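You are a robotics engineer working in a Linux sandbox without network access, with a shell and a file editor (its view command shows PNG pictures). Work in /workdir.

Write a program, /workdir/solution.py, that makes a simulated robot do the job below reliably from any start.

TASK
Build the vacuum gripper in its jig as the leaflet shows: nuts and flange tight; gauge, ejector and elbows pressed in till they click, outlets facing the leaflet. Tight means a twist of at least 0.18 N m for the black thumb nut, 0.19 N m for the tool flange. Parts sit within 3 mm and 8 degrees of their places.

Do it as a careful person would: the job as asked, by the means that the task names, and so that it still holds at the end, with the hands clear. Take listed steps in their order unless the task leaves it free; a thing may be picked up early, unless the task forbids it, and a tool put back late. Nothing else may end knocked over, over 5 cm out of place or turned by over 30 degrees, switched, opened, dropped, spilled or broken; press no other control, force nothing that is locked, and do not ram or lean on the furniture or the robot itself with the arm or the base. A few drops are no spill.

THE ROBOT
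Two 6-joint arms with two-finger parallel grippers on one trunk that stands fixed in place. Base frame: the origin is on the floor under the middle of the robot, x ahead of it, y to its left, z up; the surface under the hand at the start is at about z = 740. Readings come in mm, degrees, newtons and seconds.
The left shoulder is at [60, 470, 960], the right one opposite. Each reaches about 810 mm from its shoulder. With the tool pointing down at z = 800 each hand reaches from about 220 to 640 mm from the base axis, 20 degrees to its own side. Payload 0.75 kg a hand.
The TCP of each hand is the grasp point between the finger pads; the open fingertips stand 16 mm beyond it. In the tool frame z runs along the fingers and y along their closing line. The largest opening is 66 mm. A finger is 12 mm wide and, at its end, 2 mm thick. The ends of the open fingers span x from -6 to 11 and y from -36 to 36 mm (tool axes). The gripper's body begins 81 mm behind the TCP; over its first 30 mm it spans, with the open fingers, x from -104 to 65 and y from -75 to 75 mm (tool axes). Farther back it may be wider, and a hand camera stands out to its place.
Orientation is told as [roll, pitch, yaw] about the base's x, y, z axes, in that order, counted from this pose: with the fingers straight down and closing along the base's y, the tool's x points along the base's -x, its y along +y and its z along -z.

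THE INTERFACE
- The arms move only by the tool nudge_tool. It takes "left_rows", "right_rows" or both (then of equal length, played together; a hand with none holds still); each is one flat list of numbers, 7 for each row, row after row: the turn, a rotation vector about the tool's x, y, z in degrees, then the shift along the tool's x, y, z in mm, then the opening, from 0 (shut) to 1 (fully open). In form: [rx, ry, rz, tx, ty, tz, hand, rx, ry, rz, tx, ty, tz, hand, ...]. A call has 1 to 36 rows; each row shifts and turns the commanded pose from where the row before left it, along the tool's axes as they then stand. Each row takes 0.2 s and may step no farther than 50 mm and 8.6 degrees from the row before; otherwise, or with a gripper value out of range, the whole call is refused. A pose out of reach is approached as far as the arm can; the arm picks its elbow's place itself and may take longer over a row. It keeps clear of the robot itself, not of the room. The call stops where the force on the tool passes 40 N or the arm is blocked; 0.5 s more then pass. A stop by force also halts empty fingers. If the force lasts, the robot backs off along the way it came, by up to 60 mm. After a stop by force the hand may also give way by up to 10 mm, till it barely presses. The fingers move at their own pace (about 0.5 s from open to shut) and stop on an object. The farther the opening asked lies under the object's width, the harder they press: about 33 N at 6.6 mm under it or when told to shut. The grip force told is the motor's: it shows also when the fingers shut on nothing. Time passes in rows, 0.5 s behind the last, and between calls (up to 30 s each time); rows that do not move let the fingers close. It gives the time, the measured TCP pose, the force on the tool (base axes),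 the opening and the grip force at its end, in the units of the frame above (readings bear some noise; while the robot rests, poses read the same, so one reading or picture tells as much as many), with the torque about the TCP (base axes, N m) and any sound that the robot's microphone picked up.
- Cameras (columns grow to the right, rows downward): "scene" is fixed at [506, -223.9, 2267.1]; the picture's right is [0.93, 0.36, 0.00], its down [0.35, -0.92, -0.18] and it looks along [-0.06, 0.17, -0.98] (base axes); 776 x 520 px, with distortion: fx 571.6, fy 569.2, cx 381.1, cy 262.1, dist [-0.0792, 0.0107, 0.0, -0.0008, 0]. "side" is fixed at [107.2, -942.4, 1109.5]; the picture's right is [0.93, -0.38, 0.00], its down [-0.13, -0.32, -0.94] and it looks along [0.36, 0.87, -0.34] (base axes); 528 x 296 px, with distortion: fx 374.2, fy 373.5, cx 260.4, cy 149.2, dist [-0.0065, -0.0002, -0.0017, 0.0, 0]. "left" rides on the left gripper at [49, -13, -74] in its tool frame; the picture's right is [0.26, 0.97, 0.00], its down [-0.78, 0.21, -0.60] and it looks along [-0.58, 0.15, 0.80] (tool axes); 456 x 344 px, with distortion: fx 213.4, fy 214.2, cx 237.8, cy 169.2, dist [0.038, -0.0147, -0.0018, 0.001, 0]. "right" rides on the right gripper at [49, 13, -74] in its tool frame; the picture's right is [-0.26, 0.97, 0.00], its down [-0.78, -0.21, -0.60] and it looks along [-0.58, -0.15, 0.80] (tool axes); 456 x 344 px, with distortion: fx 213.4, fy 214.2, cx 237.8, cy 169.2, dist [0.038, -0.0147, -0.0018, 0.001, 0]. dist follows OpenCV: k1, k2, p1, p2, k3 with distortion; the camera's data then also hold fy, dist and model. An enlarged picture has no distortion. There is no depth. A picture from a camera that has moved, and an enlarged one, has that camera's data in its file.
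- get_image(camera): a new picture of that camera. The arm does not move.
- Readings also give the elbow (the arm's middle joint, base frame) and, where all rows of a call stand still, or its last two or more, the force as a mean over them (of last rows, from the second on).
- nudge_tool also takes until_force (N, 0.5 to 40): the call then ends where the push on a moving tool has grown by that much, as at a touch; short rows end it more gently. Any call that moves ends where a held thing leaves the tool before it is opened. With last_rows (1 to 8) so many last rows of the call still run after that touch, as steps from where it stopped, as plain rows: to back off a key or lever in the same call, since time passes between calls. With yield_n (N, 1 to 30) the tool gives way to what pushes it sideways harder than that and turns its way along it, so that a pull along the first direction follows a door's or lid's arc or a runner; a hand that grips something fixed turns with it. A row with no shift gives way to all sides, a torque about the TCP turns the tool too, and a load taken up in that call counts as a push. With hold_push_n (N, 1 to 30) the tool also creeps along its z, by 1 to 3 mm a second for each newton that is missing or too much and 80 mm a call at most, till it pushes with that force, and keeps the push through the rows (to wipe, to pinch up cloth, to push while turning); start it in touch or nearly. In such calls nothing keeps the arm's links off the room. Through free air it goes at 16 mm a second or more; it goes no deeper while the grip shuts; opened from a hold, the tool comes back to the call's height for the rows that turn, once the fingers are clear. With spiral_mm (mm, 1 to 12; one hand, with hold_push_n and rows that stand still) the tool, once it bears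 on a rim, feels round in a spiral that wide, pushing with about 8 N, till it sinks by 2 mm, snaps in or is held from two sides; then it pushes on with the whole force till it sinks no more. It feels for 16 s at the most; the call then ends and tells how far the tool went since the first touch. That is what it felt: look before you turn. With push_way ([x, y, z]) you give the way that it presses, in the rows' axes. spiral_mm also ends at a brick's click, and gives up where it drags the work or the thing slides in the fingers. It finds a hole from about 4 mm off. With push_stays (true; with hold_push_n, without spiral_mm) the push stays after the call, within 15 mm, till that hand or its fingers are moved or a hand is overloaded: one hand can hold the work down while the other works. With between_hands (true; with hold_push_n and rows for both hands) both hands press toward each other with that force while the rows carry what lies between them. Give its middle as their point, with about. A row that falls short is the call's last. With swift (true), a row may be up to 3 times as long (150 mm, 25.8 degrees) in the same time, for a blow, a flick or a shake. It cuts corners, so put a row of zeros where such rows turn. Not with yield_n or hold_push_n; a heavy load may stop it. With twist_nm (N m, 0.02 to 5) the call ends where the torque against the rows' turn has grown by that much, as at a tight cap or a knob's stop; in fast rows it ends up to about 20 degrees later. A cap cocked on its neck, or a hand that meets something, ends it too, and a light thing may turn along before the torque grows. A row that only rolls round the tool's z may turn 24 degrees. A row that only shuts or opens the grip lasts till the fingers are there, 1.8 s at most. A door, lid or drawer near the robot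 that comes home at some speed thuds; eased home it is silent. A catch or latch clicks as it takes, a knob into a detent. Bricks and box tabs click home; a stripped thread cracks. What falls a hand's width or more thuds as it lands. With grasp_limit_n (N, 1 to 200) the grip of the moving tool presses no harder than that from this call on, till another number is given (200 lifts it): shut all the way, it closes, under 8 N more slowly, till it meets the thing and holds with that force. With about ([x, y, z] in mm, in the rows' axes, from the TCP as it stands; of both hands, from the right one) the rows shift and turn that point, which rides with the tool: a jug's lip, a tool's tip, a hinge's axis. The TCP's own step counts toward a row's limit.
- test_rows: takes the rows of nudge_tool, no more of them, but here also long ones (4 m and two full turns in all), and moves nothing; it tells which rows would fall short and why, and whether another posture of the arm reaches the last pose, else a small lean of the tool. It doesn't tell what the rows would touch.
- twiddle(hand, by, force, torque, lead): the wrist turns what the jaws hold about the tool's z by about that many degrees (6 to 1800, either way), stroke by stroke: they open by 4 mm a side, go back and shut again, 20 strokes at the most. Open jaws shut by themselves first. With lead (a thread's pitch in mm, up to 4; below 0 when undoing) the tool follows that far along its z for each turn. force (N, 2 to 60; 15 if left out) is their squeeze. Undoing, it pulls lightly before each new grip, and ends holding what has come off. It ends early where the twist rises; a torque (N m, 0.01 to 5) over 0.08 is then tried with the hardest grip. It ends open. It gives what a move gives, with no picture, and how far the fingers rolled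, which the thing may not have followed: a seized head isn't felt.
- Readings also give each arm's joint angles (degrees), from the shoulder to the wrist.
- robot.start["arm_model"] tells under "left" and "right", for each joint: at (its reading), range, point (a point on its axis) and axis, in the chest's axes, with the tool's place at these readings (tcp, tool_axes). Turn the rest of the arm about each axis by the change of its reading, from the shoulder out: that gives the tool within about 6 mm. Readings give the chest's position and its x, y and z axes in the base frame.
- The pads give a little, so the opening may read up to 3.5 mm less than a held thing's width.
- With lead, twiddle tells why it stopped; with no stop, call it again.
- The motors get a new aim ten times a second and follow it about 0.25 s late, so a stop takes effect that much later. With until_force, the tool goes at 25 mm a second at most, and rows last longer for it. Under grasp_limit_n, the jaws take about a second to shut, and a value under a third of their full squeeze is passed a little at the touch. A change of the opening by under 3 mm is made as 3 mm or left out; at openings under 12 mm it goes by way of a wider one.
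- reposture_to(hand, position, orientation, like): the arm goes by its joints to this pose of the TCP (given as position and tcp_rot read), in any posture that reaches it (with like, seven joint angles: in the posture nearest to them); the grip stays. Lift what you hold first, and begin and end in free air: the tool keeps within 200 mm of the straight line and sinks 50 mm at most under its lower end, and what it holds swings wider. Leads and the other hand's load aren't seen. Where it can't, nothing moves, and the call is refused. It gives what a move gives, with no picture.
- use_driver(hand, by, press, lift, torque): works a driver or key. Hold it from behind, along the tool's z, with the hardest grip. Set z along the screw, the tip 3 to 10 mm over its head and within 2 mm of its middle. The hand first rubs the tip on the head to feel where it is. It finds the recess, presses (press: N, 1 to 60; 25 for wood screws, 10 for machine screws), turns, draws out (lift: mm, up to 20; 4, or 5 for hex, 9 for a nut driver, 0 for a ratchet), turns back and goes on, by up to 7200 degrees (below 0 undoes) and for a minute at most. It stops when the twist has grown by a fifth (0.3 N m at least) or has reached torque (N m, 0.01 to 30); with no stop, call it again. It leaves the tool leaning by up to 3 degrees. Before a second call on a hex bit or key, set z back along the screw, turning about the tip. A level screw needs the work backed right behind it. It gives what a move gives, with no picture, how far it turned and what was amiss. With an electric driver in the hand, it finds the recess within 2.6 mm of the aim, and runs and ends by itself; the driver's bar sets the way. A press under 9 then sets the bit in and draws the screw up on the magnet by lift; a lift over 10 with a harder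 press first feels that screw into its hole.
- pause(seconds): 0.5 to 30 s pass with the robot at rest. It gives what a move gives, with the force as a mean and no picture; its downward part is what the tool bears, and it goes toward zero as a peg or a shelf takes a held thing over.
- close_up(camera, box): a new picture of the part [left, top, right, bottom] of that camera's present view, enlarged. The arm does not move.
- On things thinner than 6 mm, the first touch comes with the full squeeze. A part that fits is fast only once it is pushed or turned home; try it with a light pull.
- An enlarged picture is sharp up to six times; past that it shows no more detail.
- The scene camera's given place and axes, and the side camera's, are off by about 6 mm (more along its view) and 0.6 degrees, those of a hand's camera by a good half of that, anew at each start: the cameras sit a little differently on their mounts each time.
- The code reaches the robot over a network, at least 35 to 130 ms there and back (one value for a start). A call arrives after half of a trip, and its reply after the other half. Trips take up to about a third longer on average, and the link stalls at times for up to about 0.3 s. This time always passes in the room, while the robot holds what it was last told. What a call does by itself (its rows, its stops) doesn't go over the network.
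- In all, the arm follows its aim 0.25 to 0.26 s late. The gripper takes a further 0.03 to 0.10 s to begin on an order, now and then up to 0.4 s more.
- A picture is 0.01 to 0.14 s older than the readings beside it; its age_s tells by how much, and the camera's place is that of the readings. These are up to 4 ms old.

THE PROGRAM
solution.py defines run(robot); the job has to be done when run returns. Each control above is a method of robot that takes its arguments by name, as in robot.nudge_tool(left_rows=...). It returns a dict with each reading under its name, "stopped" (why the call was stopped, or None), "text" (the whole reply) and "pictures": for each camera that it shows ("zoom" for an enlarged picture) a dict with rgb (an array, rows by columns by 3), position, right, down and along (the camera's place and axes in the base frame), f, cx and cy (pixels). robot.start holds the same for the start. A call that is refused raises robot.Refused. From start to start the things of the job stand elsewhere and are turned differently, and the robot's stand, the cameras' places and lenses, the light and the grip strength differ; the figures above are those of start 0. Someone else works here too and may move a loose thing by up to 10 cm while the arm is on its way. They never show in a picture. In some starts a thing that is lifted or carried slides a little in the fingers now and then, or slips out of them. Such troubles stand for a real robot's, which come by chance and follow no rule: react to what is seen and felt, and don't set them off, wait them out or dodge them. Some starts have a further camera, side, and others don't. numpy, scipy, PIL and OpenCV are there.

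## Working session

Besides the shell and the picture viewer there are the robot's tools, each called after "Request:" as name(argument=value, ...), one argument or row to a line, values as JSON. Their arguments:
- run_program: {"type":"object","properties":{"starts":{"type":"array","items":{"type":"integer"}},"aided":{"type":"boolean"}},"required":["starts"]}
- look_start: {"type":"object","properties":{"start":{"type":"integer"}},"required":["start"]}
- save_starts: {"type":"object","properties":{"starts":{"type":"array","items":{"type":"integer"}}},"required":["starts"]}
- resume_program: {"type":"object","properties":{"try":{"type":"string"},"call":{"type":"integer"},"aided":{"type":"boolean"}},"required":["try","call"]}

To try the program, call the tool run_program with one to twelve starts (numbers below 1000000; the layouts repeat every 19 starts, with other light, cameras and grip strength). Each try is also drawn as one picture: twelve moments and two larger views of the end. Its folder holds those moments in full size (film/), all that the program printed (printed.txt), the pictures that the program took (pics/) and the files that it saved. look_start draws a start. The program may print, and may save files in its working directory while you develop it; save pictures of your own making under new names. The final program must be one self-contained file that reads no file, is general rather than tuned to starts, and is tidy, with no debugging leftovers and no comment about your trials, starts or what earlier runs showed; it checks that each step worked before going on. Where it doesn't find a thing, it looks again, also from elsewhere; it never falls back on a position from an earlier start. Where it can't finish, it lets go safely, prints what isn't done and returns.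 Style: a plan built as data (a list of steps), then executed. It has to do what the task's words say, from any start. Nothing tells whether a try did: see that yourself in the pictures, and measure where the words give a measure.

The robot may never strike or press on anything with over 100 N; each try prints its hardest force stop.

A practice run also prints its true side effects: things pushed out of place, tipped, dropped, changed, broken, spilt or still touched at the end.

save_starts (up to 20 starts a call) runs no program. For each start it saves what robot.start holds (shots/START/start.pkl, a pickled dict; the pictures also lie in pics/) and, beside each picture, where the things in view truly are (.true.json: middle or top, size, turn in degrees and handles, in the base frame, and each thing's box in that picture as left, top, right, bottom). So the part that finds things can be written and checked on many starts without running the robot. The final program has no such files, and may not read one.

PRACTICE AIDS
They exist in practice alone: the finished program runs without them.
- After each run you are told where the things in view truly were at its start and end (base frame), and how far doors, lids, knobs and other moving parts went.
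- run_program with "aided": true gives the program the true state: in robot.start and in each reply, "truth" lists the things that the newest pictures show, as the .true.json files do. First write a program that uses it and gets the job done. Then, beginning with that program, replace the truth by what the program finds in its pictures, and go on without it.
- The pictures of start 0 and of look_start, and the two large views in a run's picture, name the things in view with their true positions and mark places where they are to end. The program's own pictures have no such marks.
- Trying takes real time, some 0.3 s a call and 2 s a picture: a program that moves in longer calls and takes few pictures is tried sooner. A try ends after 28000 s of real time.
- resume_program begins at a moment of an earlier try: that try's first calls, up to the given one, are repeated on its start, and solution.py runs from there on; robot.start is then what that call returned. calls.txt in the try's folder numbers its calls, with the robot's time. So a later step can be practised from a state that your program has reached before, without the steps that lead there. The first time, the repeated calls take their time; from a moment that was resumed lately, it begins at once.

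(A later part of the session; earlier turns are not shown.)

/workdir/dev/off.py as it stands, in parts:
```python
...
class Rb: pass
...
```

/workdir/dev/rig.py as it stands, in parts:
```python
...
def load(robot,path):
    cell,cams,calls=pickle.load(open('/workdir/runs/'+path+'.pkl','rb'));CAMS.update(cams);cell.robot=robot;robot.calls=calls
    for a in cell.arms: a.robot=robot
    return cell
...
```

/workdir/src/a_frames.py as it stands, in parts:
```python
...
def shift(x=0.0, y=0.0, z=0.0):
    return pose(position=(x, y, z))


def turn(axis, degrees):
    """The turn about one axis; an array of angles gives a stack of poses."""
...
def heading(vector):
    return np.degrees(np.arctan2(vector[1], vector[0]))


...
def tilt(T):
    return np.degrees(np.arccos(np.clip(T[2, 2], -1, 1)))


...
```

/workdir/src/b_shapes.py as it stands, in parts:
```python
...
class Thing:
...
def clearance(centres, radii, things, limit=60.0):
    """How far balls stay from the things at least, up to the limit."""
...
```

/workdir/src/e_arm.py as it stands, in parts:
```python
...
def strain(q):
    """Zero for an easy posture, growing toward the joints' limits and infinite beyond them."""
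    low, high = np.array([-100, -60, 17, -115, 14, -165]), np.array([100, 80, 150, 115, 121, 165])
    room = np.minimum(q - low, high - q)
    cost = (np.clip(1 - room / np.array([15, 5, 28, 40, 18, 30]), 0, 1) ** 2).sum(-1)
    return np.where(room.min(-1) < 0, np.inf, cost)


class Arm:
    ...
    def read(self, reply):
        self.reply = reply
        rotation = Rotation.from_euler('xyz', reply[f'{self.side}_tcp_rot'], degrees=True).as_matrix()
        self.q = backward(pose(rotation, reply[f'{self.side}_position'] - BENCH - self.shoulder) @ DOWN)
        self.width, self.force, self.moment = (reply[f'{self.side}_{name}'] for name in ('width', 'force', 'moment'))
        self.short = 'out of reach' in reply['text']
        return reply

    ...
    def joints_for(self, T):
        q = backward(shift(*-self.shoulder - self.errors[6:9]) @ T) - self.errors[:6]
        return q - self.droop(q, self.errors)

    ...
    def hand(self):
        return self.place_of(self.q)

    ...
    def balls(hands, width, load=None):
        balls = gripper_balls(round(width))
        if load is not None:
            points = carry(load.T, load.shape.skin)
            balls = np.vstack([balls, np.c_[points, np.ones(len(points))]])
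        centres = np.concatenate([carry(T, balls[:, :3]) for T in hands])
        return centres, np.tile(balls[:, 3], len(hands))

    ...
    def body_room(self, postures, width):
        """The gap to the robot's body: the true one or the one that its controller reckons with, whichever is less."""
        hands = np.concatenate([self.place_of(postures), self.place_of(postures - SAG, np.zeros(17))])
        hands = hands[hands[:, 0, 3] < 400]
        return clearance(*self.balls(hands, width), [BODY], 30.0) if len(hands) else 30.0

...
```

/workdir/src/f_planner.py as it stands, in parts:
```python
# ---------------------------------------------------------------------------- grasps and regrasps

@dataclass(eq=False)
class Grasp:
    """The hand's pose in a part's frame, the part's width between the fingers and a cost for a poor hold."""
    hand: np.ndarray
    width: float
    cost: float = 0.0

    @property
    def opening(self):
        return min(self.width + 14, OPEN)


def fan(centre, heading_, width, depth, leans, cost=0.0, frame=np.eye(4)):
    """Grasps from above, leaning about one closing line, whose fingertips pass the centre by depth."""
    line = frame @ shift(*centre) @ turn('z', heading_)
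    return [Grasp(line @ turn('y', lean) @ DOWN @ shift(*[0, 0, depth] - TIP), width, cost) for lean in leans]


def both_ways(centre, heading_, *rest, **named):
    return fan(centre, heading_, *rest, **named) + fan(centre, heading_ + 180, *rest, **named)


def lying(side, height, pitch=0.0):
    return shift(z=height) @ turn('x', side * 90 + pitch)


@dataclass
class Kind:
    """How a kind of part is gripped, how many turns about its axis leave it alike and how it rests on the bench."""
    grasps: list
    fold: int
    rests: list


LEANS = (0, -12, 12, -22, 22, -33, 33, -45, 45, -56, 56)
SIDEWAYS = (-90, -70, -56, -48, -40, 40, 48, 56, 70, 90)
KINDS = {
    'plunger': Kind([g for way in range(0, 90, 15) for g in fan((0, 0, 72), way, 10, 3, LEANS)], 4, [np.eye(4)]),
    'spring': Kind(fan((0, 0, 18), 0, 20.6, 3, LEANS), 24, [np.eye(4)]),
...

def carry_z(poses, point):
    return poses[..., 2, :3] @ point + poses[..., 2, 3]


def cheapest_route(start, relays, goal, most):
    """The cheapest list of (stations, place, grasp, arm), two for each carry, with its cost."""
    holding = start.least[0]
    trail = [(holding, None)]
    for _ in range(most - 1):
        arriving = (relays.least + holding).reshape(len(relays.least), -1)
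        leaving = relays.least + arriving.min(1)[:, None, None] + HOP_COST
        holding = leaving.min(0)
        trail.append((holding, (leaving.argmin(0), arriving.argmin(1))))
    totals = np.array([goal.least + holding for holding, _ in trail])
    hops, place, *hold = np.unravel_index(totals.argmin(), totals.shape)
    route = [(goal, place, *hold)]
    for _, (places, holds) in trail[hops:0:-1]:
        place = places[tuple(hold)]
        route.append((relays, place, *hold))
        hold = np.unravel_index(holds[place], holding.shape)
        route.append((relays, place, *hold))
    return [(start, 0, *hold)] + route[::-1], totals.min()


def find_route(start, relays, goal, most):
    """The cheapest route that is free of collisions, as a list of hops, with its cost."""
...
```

```bash
cd /workdir
python3 - <<'EOF'
p='/workdir/src/f_planner.py';s=open(p).read()
tail=s[s.index("def carry_z("):]
head='''# ---------------------------------------------------------------------------- grasps and regrasps

@dataclass(eq=False)
class Grasp:
    """The hand's pose in a part's frame, the part's width between the fingers and a cost for a poor hold."""
    hand: np.ndarray
    width: float
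    cost: float = 0.0

    def opening(self, spare):
        return min(self.width + spare, OPEN)


def fan(centre, way, width, depth, leans, cost=0.0, frame=np.eye(4)):
    """Grasps from above, leaning about one closing line, whose fingertips pass the centre by depth."""
    line = frame @ shift(*centre) @ turn('z', way)
    return [Grasp(line @ turn('y', lean) @ DOWN @ shift(*[0, 0, depth] - TIP), width, cost) for lean in leans]


def both_ways(centre, way, *rest):
    return fan(centre, way, *rest) + fan(centre, way + 180, *rest)


def from_the_sides(x, z, way, width, depth, cost):
    """Grasps of a fitting that lies on either side."""
    return [grasp for side in (-1, 1)
            for grasp in both_ways((x, side * z, 0), way, width, depth, LEANS[:9], cost, turn('x', side * 90))]


LEANS = (0, -12, 12, -22, 22, -33, 33, -45, 45, -56, 56)
SIDEWAYS = (-90, -70, -56, -48, -40, -32, 32, 40, 48, 56, 70, 90)
UPENDING = (-135, -124, -90, -70, 70, 90, 124, 135)
GRASPS = {
    'plunger': [grasp for way in range(0, 90, 15) for grasp in fan((0, 0, 72), way, 10, 3, LEANS)],
    'spring': fan((0, 0, 18), 0, 20.6, 3, LEANS + UPENDING[2:6]),
    'nut': fan((-2, 0, 8.5), 0, 27.5, 2, LEANS[:1]) + fan((0, 0, 9), 0, 27.5, 2, LEANS[1:]) + fan((0, 0, 7), 0, 27.5, 1, UPENDING),
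    'flange': fan((-2, 0, 45), 0, 50, 3, LEANS[:1]) + fan((0, 0, 46), 0, 50, 3, LEANS[1:]) + fan((0, 0, 26), 0, 26, 3, UPENDING),
    'gauge': fan((0, 0, 36), 0, 40, 3, LEANS + UPENDING),
    'ejector': (both_ways((0, 0, 28), 0, 20, 4, LEANS + UPENDING) + both_ways((11, 0, 28), 90, 58, 3, SIDEWAYS + UPENDING[::7], 0.3)
                + from_the_sides(-11.5, 26, 0, 28, 3, 0.3) + from_the_sides(11.5, 26, 0, 28, 3, 0.3)
                + from_the_sides(28, 28, 0, 14, 2, 0.8)),
    'elbow': (both_ways((0, 0, 27), 0, 18, 3, LEANS) + both_ways((8.5, 0, 29), 90, 35, 2, SIDEWAYS, 0.3)
              + from_the_sides(17, 29, 0, 15, 2, 0.6) + from_the_sides(0, 15, 90, 18, 2, 0.5)
              + from_the_sides(0, 19, 0, 38, 2, 1.0)),
    'bar': both_ways((0, 0, 10), 90, 40, 3, LEANS),
}
GRASPS = {kind: [grasp for grasp in grasps
                 if clearance(*Arm.balls([grasp.hand], grasp.opening(7)), [Thing(kind, SHAPES[kind], np.eye(4))]) > 1]
          for kind, grasps in GRASPS.items()}
HOVER, HOP_COST = 55.0, 2.5


@dataclass
class Hop:
    """One carry: an arm takes the part, as it is at start, by a grasp and sets it down at end."""
    arm: Arm
    grasp: Grasp
    start: np.ndarray
    end: np.ndarray
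    last: bool


def approach(hand, rise):
    """Poses of the hand on its way in along its fingers and on its way up."""
    return np.array([hand @ shift(z=-back) for back in (0, 12, 30, HOVER)] + [shift(z=up) @ hand for up in (15, 45, rise)])


class Stations:
    """The cost of holding a part at each of some places, for each of its like turns, each grasp and each arm.

    Collisions are only looked for where a route would use a hold.
    """

    def __init__(self, kind, places, arms, things, rise=45.0, costs=0.0):
        self.grasps, self.things, self.rise, self.arms = GRASPS[kind], things, rise, arms
        self.poses = np.array(places)[:, None] @ turn('z', np.arange(FOLDS[kind]) * 360 / FOLDS[kind])
        hands = self.poses[:, :, None] @ np.array([grasp.hand for grasp in self.grasps])
        self.costs = np.full(hands.shape[:3] + (len(arms),), np.inf)
        self.checked = np.zeros(hands.shape[:3], bool)
        slopes = hands[..., 2, :3]
        usable = (slopes[..., 2] < -0.45) & (abs(slopes[..., 1]) < 0.45) & (slopes @ TIP + hands[..., 2, 3] > 3)
        lean = np.degrees(np.arccos(np.clip(-slopes[..., 2], -1, 1)))
        gaze = np.degrees(np.arccos(np.clip(slopes @ [0.5, 0.0, -0.86], -1, 1)))
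        basic = 0.5 * (lean / 45) ** 2 + 6 * slopes[..., 1] ** 2 + (np.maximum(gaze - 55, 0) / 25) ** 2
        basic += np.reshape(costs, (-1, 1, 1)) + [grasp.cost for grasp in self.grasps]
        hands = hands[usable]
        for index, arm in enumerate(arms):
            strains = [strain(arm.joints_for(T)) for T in (hands, hands @ shift(z=-HOVER), shift(z=rise) @ hands)]
            self.costs[..., index][usable] = basic[usable] + np.max(strains, 0)
        self.least = self.costs.min(1)

    def confirm(self, place, grasp, side):
        """Tells whether the cheapest hold of this sort keeps its cost; gives the part's pose for it as well."""
        like = self.costs[place, :, grasp, side].argmin()
        entry, T = (place, like, grasp), self.poses[place, like]
        if self.checked[entry]:
            return True, T
        hands, opening = approach(T @ self.grasps[grasp].hand, self.rise), self.grasps[grasp].opening(7)
        centres, radii = Arm.balls(hands, opening)
        gap = min(clearance(centres, radii, self.things, 14.0), 3 * (centres[:, 2] - radii).min())
        gaps = np.array([min(gap, 4 + arm.body_room(arm.joints_for(hands), opening)) for arm in self.arms])
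        extra = np.where(gaps < 1.5, np.inf, 3 * (1 - gaps / 14) ** 3)
        self.checked[entry], self.costs[entry] = True, self.costs[entry] + extra
        self.least[place] = self.costs[place].min(0)
        return extra[side] == 0, T


'''
tail=tail[tail.index("def cheapest_route("):]
open(p,'w').write(head+tail)
EOF
cat > dev/dry0.py <<'EOF'
import sys;sys.path.insert(0,'/workdir/dev')
from off import *
print({k:len(g) for k,g in GRASPS.items()})
W=pickle.load(open('dev/worlds.pkl','rb'))
rb=Rb();rb.start=pickle.load(open('shots/0/start.pkl','rb'));arms=[Arm(rb,'left'),Arm(rb,'right')]
print([round(180-tilt(g.hand))*int(np.sign(g.hand[2,0])) for g in GRASPS['bar']])
for s in range(19):
    th=[Thing(k,SHAPES[k],T) for k,T in W[s][0]];jig=th[0];bar=[t for t in th if t.kind=='bar'][0]
    oth=[t for t in th if t.kind not in('bar','plunger','spring')]+[Thing(k,SHAPES[k],jig.T@shift(0,u,z)) for u in NESTS for k,z in (('plunger',8),('spring',36))]
    A=Stations('bar',[bar.T],arms,oth,130);B=Stations('bar',[jig.T@shift(z=68)],arms,oth,70)
    for S in (A,B):
        for g in range(len(S.grasps)): S.confirm(0,g,0)
    h,c=find_route(A,None,B,1)
    print(s,'jig',jig.T[:2,3].round(),'bar',bar.T[:2,3].round(),round(heading(bar.T[:,0])),'start',A.least[0].min(0).round(1),'goal',B.least[0].min(0).round(1),'direct %.1f'%c)
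EOF
python3 dev/dry0.py
```

```text
{'plunger': 66, 'spring': 15, 'nut': 19, 'flange': 17, 'gauge': 19, 'ejector': 100, 'elbow': 114, 'bar': 16}
[0, -12, 12, -22, 22, -33, 33, -45, 0, -12, 12, -22, 22, -33, 33, -45]
0 jig [435.  54.] bar [558.  56.] 4 start [0.5 inf] goal [0.  0.4] direct 1.0
1 jig [433. -59.] bar [539.  -1.] 1 start [2.  2.3] goal [0.4 0. ] direct 3.2
2 jig [434.  53.] bar [580.  65.] 9 start [0.6 inf] goal [0.  0.4] direct 1.2
3 jig [423.  90.] bar [577.  88.] 9 start [0.3 inf] goal [0.  0.7] direct 0.9
4 jig [416.  45.] bar [554.  45.] -4 start [1.8 inf] goal [0.  0.2] direct 3.0
5 jig [370. 152.] bar [440. 158.] -177 start [1.7 inf] goal [0.  1.2] direct 1.7
6 jig [489.   5.] bar [606.  61.] 0 start [inf inf] goal [0.4 0.4] direct inf
7 jig [432.  50.] bar [591.  43.] -2 start [inf inf] goal [0.  0.4] direct inf
8 jig [430. 120.] bar [274.  96.] -180 start [0.  0.1] goal [0.  1.4] direct 0.0
9 jig [480.  48.] bar [577.  23.] -5 start [inf inf] goal [0.1 1. ] direct inf
10 jig [374.  -7.] bar [497.  17.] -15 start [0.6 0.4] goal [0. 0.] direct 0.8
11 jig [459.  -2.] bar [ 635. -141.] -177 start [inf inf] goal [0.2 0.1] direct inf
12 jig [422.  42.] bar [509.  79.] 2 start [0.3 inf] goal [0.  0.2] direct 0.4
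13 jig [522.   8.] bar [630. 103.] -2 start [inf inf] goal [0.8 1.2] direct inf
14 jig [426.  49.] bar [547.  21.] 14 start [0.5 inf] goal [0.  0.3] direct 0.9
15 jig [480.  96.] bar [637.  90.] 3 start [inf inf] goal [0.  1.9] direct inf
16 jig [414.  46.] bar [566. 205.] 176 start [0.1 inf] goal [0.  0.2] direct 0.3
17 jig [372. -57.] bar [526. -90.] 7 start [inf 0.2] goal [0.1 0. ] direct 0.3
18 jig [422. -44.] bar [547.   6.] 2 start [1.8 inf] goal [0.2 0. ] direct 3.0
```

```bash
cd /workdir; ls -la src dev; wc -l src/*.py
```

```text
dev:
total 144
drwxr-xr-x 3 agent agent  4096 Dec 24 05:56 .
drwxr-xr-x 8 agent agent  4096 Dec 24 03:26 ..
drwxr-xr-x 2 agent agent  4096 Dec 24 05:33 __pycache__
-rw-r--r-- 1 agent agent  1522 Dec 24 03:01 cal1.py
-rw-r--r-- 1 agent agent  1460 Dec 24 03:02 cal2.py
-rw-r--r-- 1 agent agent  1758 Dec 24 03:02 cal3.py
-rw-r--r-- 1 agent agent  1260 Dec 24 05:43 det.py
-rw-r--r-- 1 agent agent  2357 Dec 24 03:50 dims.py
-rw-r--r-- 1 agent agent   990 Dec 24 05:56 dry0.py
-rw-r--r-- 1 agent agent  1251 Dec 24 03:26 dv.py
-rw-r--r-- 1 agent agent  4633 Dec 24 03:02 edge0.py
-rw-r--r-- 1 agent agent  1109 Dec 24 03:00 kin0.py
-rw-r--r-- 1 agent agent  2935 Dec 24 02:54 lib0.py
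-rw-r--r-- 1 agent agent  1661 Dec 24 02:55 meas.py
-rw-r--r-- 1 agent agent  1245 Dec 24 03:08 mos.py
-rw-r--r-- 1 agent agent  1271 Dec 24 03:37 off.py
-rw-r--r-- 1 agent agent  1305 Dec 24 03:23 plt.py
-rw-r--r-- 1 agent agent  3932 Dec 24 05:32 rig.py
-rw-r--r-- 1 agent agent 66194 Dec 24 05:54 worlds.pkl

src:
total 92
drwxr-xr-x 2 agent agent  4096 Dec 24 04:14 .
drwxr-xr-x 8 agent agent  4096 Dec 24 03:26 ..
-rw-r--r-- 1 agent agent  2265 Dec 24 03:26 a_frames.py
-rw-r--r-- 1 agent agent  8751 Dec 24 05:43 b_shapes.py
-rw-r--r-- 1 agent agent 11052 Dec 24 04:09 c_vision.py
-rw-r--r-- 1 agent agent 13475 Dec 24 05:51 d_survey.py
-rw-r--r-- 1 agent agent 18589 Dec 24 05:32 e_arm.py
-rw-r--r-- 1 agent agent  7000 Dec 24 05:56 f_planner.py
-rw-r--r-- 1 agent agent  8428 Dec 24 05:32 g_cell.py
   88 src/a_frames.py
  183 src/b_shapes.py
  218 src/c_vision.py
  226 src/d_survey.py
  346 src/e_arm.py
  137 src/f_planner.py
  172 src/g_cell.py
 1370 total
```

```bash
cd /workdir; cat src/a_frames.py src/b_shapes.py
```

```text
"""Builds the vacuum gripper of the leaflet in its jig.

The scene camera maps the bench. Each arm is then calibrated against the jig with its hand
camera, and every part is measured again before it is gripped, in the fingers and in its place.
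Lengths are in mm and angles in degrees. The world frame is the base frame raised to the bench top.
"""
import itertools
from dataclasses import dataclass, field
from functools import lru_cache

import cv2
import numpy as np
from scipy.optimize import least_squares
from scipy.spatial import ConvexHull
from scipy.spatial.transform import Rotation

BENCH = np.array([0.0, 0.0, 740.0])
UP = np.array([0.0, 0.0, 1.0])


class Trouble(Exception):
    """A step did not go as planned and may be tried again."""


# ---------------------------------------------------------------------------- poses

def pose(rotation=np.eye(3), position=(0, 0, 0)):
    T = np.eye(4)
    T[:3, :3], T[:3, 3] = rotation, position
    return T


def shift(x=0.0, y=0.0, z=0.0):
    return pose(position=(x, y, z))


def turn(axis, degrees):
    """The turn about one axis; an array of angles gives a stack of poses."""
    angle = np.radians(degrees)
    i, j = {'x': (1, 2), 'y': (2, 0), 'z': (0, 1)}[axis]
    T = np.tile(np.eye(4), np.shape(angle) + (1, 1))
    T[..., i, i] = T[..., j, j] = np.cos(angle)
    T[..., j, i], T[..., i, j] = np.sin(angle), -np.sin(angle)
    return T


inverse = np.linalg.inv


def carry(T, points):
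    return np.asarray(points, float) @ T[:3, :3].T + T[:3, 3]


def from_twist(twist):
    """The pose for a shift and a rotation vector."""
    return pose(cv2.Rodrigues(np.radians(twist[3:]))[0], twist[:3])


def to_twist(T):
    return np.r_[T[:3, 3], Rotation.from_matrix(T[:3, :3]).as_rotvec(degrees=True)]


def between(A, B, share):
    return A @ from_twist(share * to_twist(inverse(A) @ B))


def heading(vector):
    return np.degrees(np.arctan2(vector[1], vector[0]))


def wrap(degrees, period=360.0):
    return (degrees + period / 2) % period - period / 2


def tilt(T):
    return np.degrees(np.arccos(np.clip(T[2, 2], -1, 1)))


def norm(vectors):
    return np.linalg.norm(vectors, axis=-1)


def unit(vectors):
    return vectors / (norm(vectors)[..., None] + 1e-9)


DOWN = turn('y', 180)

# ---------------------------------------------------------------------------- shapes

BEIGE = (180, 168, 146)
BLACK, DARK, GREY, LIGHT, WHITE = (35, 35, 35), (80, 80, 83), (150, 152, 156), (220, 220, 218), (240, 242, 248)
METAL = (225, 225, 222)
GREEN, BLUE, ORANGE, BRASS = (150, 200, 70), (55, 95, 190), (245, 135, 70), (205, 160, 75)
NAVY, BROWN = (20, 35, 90), (70, 50, 15)


class Solid:
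    """A convex body. Its steep faces look darker; those of bare metal mirror the bench."""

    def __init__(self, corners, colour):
        self.corners, self.colour = np.array(corners, float), colour
        self.top, self.side = np.array(colour, float), 0.72 * np.array(BEIGE if colour == METAL else colour)
        hull = ConvexHull(self.corners)
        planes = np.unique(hull.equations.round(5) + 0.0, axis=0)
        self.normals, self.offsets = planes[:, :3], -planes[:, 3]
        self.edge_ends, self.edge_normals = [], []
        for face, neighbours in enumerate(hull.neighbors):
            for k, other in enumerate(neighbours):
                normals = hull.equations[[face, other], :3]
                if other > face and normals[0] @ normals[1] < 0.9999:
                    self.edge_ends.append(self.corners[np.delete(hull.simplices[face], k)])
                    self.edge_normals.append(normals)

    def moved(self, T):
        return Solid(carry(T, self.corners), self.colour)


def box(xs, ys, zs, colour):
    return Solid(list(itertools.product(xs, ys, zs)), colour)


def drum(diameter, zs, colour, at=(0, 0), top=None, sides=24):
    """An upright cylinder, or a cone if it has another diameter at the top."""
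    angles = np.arange(sides) * 2 * np.pi / sides
    ring = np.c_[np.cos(angles), np.sin(angles)] / (1 + np.cos(np.pi / sides))
    ends = zip((diameter, top or diameter), zs)
    return Solid(np.vstack([np.c_[ring * size + at, np.full(sides, z)] for size, z in ends]), colour)


def spot(diameter, z, colour, at=(0, 0)):
    """A hole or a round mark on a level face."""
    return drum(diameter, (z - 0.05, z + 0.05), colour, at)


class Shape:
    """A rigid group of solids."""

    def __init__(self, *solids):
        self.solids = solids
        self.bodies = [s for s in solids if np.ptp(s.corners, axis=0).min() > 0.2]
        self.centres = np.array([s.corners.mean(0) for s in solids])
        self.radii = np.array([norm(s.corners - c).max() for s, c in zip(solids, self.centres)])
        self.corners = np.vstack([s.corners for s in solids])
        self.middle = (self.corners.min(0) + self.corners.max(0)) / 2
        self.radius = norm(self.corners - self.middle).max()
        self.edge_ends = np.vstack([s.edge_ends for s in solids])
        self.edge_normals = np.vstack([s.edge_normals for s in solids])
        self.edge_sharp = self.edge_normals.prod(1).sum(1) < 0.8
        dots = np.vstack([np.linspace(a, b, int(norm(b - a) / 8) + 2) for a, b in self.edge_ends])
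        self.skin = dots[np.unique(np.round(dots / 8), axis=0, return_index=True)[1]]


@dataclass(eq=False)
class Thing:
    kind: str
    shape: Shape
    T: np.ndarray

    @property
    def middle(self):
        return carry(self.T, self.shape.middle)

    def at(self, T):
        return Thing(self.kind, self.shape, T)


NESTS = (135, 45, -45, -135)


def jig_shape():
    solids = [box((-40, 40), (-200, 200), (0, 8), DARK)]
    solids += [spot(9, 8.6, LIGHT, at) for at in itertools.product((-27, 27), (-186, 186))]
    for y in NESTS:
        solids += [drum(50.2, (8, 13.4), GREY, (0, y)), spot(43, 13.4, DARK, (0, y))]
        profile = ((22.5, 8), (31.5, 8), (31.5, 35), (25.5, 35), (22.5, 32))
        solids += [Solid([(x, y + side * u, z) for x in (-15.6, 15.6) for u, z in profile], GREY) for side in (-1, 1)]
    return Shape(*solids)


def bar_shape():
    solids = [box((-20, 20), (-195, 195), (0, 20), METAL), spot(28, 20, BLUE, (0, 90)), spot(28, 20, ORANGE, (0, -90))]
    solids += [spot(11 if y in NESTS else 10.3, 20.05, BLACK, (0, y)) for y in (*NESTS, 177, 90, 0, -90, -177)]
    return Shape(*solids)


def stem(colour):
    return drum(7, (0, 2), colour, top=9.8), drum(9.8, (2, 12), colour)


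def outlet(diameter, xs, z, colour):
    return drum(diameter, xs, colour).moved(shift(z=z) @ turn('y', 90))


SHAPES = {
    'jig': jig_shape(),
    'bar': bar_shape(),
    'holder': Shape(box((-80, 80), (-100, 100), (0, 16), DARK)),
    'leaflet': Shape(Solid([(x, y, z) for y in (-211, 211) for x, z in ((0, 0), (150, 262), (185, 0))], LIGHT)),
    'plunger': Shape(drum(42, (0, 8), BLACK, top=26), drum(22, (8, 20), BLACK), box((-21.8, 21.8), (-21.8, 21.8), (20.4, 27.5), GREEN),
                     drum(9.8, (27.5, 92), GREY), drum(9.8, (92, 97), GREY, top=4.4)),
    'spring': Shape(drum(20.6, (1, 29.5), BLUE), spot(11.5, 29.5, NAVY)),
    'nut': Shape(drum(16.4, (0, 2), BRASS), drum(27.2, (2, 14), BLACK), spot(16.4, 14, BRASS), spot(10.4, 14.05, BROWN)),
    'flange': Shape(*stem(GREY), drum(26, (12, 40), METAL), drum(49.4, (40, 52), METAL)),
    'gauge': Shape(*stem(BRASS), drum(17, (12, 26), BRASS), drum(39.5, (26.5, 45.7), BLUE), spot(34, 45.7, WHITE)),
    'ejector': Shape(*stem(BRASS), box((-17.8, 17.8), (-9.8, 9.8), (12.2, 39.8), ORANGE), outlet(14, (17.8, 39.8), 28, WHITE)),
    'elbow': Shape(*stem(BRASS), drum(17.8, (12, 35), GREY), drum(17.8, (35, 38), GREY, top=12),
                   outlet(14.8, (0, 22), 29, GREY), outlet(12.4, (22, 25.8), 29, BLUE)),
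}


def resting(kind, *angles, axis='x'):
    """The poses of a part that rests on the bench, with its middle over the origin, tipped by these angles."""
    shape, tipped = SHAPES[kind], [turn(axis, angle) for angle in angles]
    return [shift(*-carry(T, shape.middle)[:2], -carry(T, shape.corners)[:, 2].min()) @ T for T in tipped]


# How many of each part there are, how many turns about its axis leave it alike and how it can rest.
COUNTS = {'plunger': 4, 'spring': 4, 'nut': 4, 'flange': 1, 'gauge': 1, 'ejector': 1, 'elbow': 2, 'bar': 1}
FOLDS = {'plunger': 4, 'spring': 24, 'nut': 24, 'flange': 24, 'gauge': 24, 'ejector': 1, 'elbow': 1, 'bar': 1}
RESTS = {'plunger': resting('plunger', 0, 90, 105), 'spring': resting('spring', 0, 90), 'nut': resting('nut', 0, 90, 180),
         'flange': resting('flange', 0, 62, 180), 'gauge': resting('gauge', 0, 90, 60, 180),
         'ejector': resting('ejector', 90, -90, 180) + resting('ejector', -90, axis='y'),
         'elbow': resting('elbow', 90, -90), 'bar': resting('bar', 0)}
BODY = Thing('robot', Shape(box((-200, 175), (-640, 640), (0, 94), BLACK),
                            *(drum(180, (94, 260), BLACK, (60, y), sides=12) for y in (-470, 470))), np.eye(4))

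# Sections of a finger in the hand's frame, from the tip back: z, least x, most x, inner y, outer y.
FINGER = np.array([(15.95, -1.94, 8.1, 0.0, 1.45), (-10.0, -10.9, 13.2, 2.45, 13.2), (-22.0, -15.5, 18.0, 3.4, 19.0),
                   (-36.0, -26.0, 27.0, 4.5, 25.0), (-70.0, -22.0, 20.0, 7.0, 26.5)])
TIP = np.array([2.8, 0.0, 16.0])


@lru_cache(maxsize=64)
def finger_shape(width, first, last):
    pairs = zip(FINGER[first:last], FINGER[first + 1:])
    return Shape(*(Solid([(x, side * (width / 2 + y), s[0]) for s in pair for x in s[1:3] for y in s[3:]], BLACK)
                   for pair in pairs for side in (-1, 1)))


def fingers(hand, width, first=0, last=4):
    return Thing('fingers', finger_shape(round(width, 1), first, last), hand)


@lru_cache(maxsize=None)
def gripper_balls(width):
    """Balls (x, y, z, radius) in the hand's frame that fill the gripper and the wrist."""
    balls, sections = [], FINGER[::-1]
    for z in (15, 11, 6, 0, -7, -15, -24, -35, -48, -60):
        low, high, inner, outer = (np.interp(z, sections[:, 0], sections[:, k]) for k in range(1, 5))
        radius = (outer - inner) / 2
        for x in np.linspace(low + radius, high - radius, 4):
            balls += [(x, side * (width / 2 + inner + radius), z, radius) for side in (-1, 1)]
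    balls += [(x, y, -85, 16) for x in (-22, 10) for y in range(-63, 64, 18)]
    balls += [(50, y, -76, 16) for y in (-13, 13)]
    balls += [(x, 0, z, 25) for x, z in ((-55, -122), (-80, -114), (-98, -105))]
    balls += [(-8, 0, z, 44) for z in (-125, -165, -205)]
    return np.array(balls, float)


def clearance(centres, radii, things, limit=60.0):
    """How far balls stay from the things at least, up to the limit."""
    least = limit
    for thing in things:
        near = norm(centres - thing.middle) - radii < thing.shape.radius + least
        if near.any():
            local = carry(inverse(thing.T), centres[near])
            for solid in thing.shape.bodies:
                least = min(least, ((local @ solid.normals.T - solid.offsets).max(1) - radii[near]).min())
    return least
```

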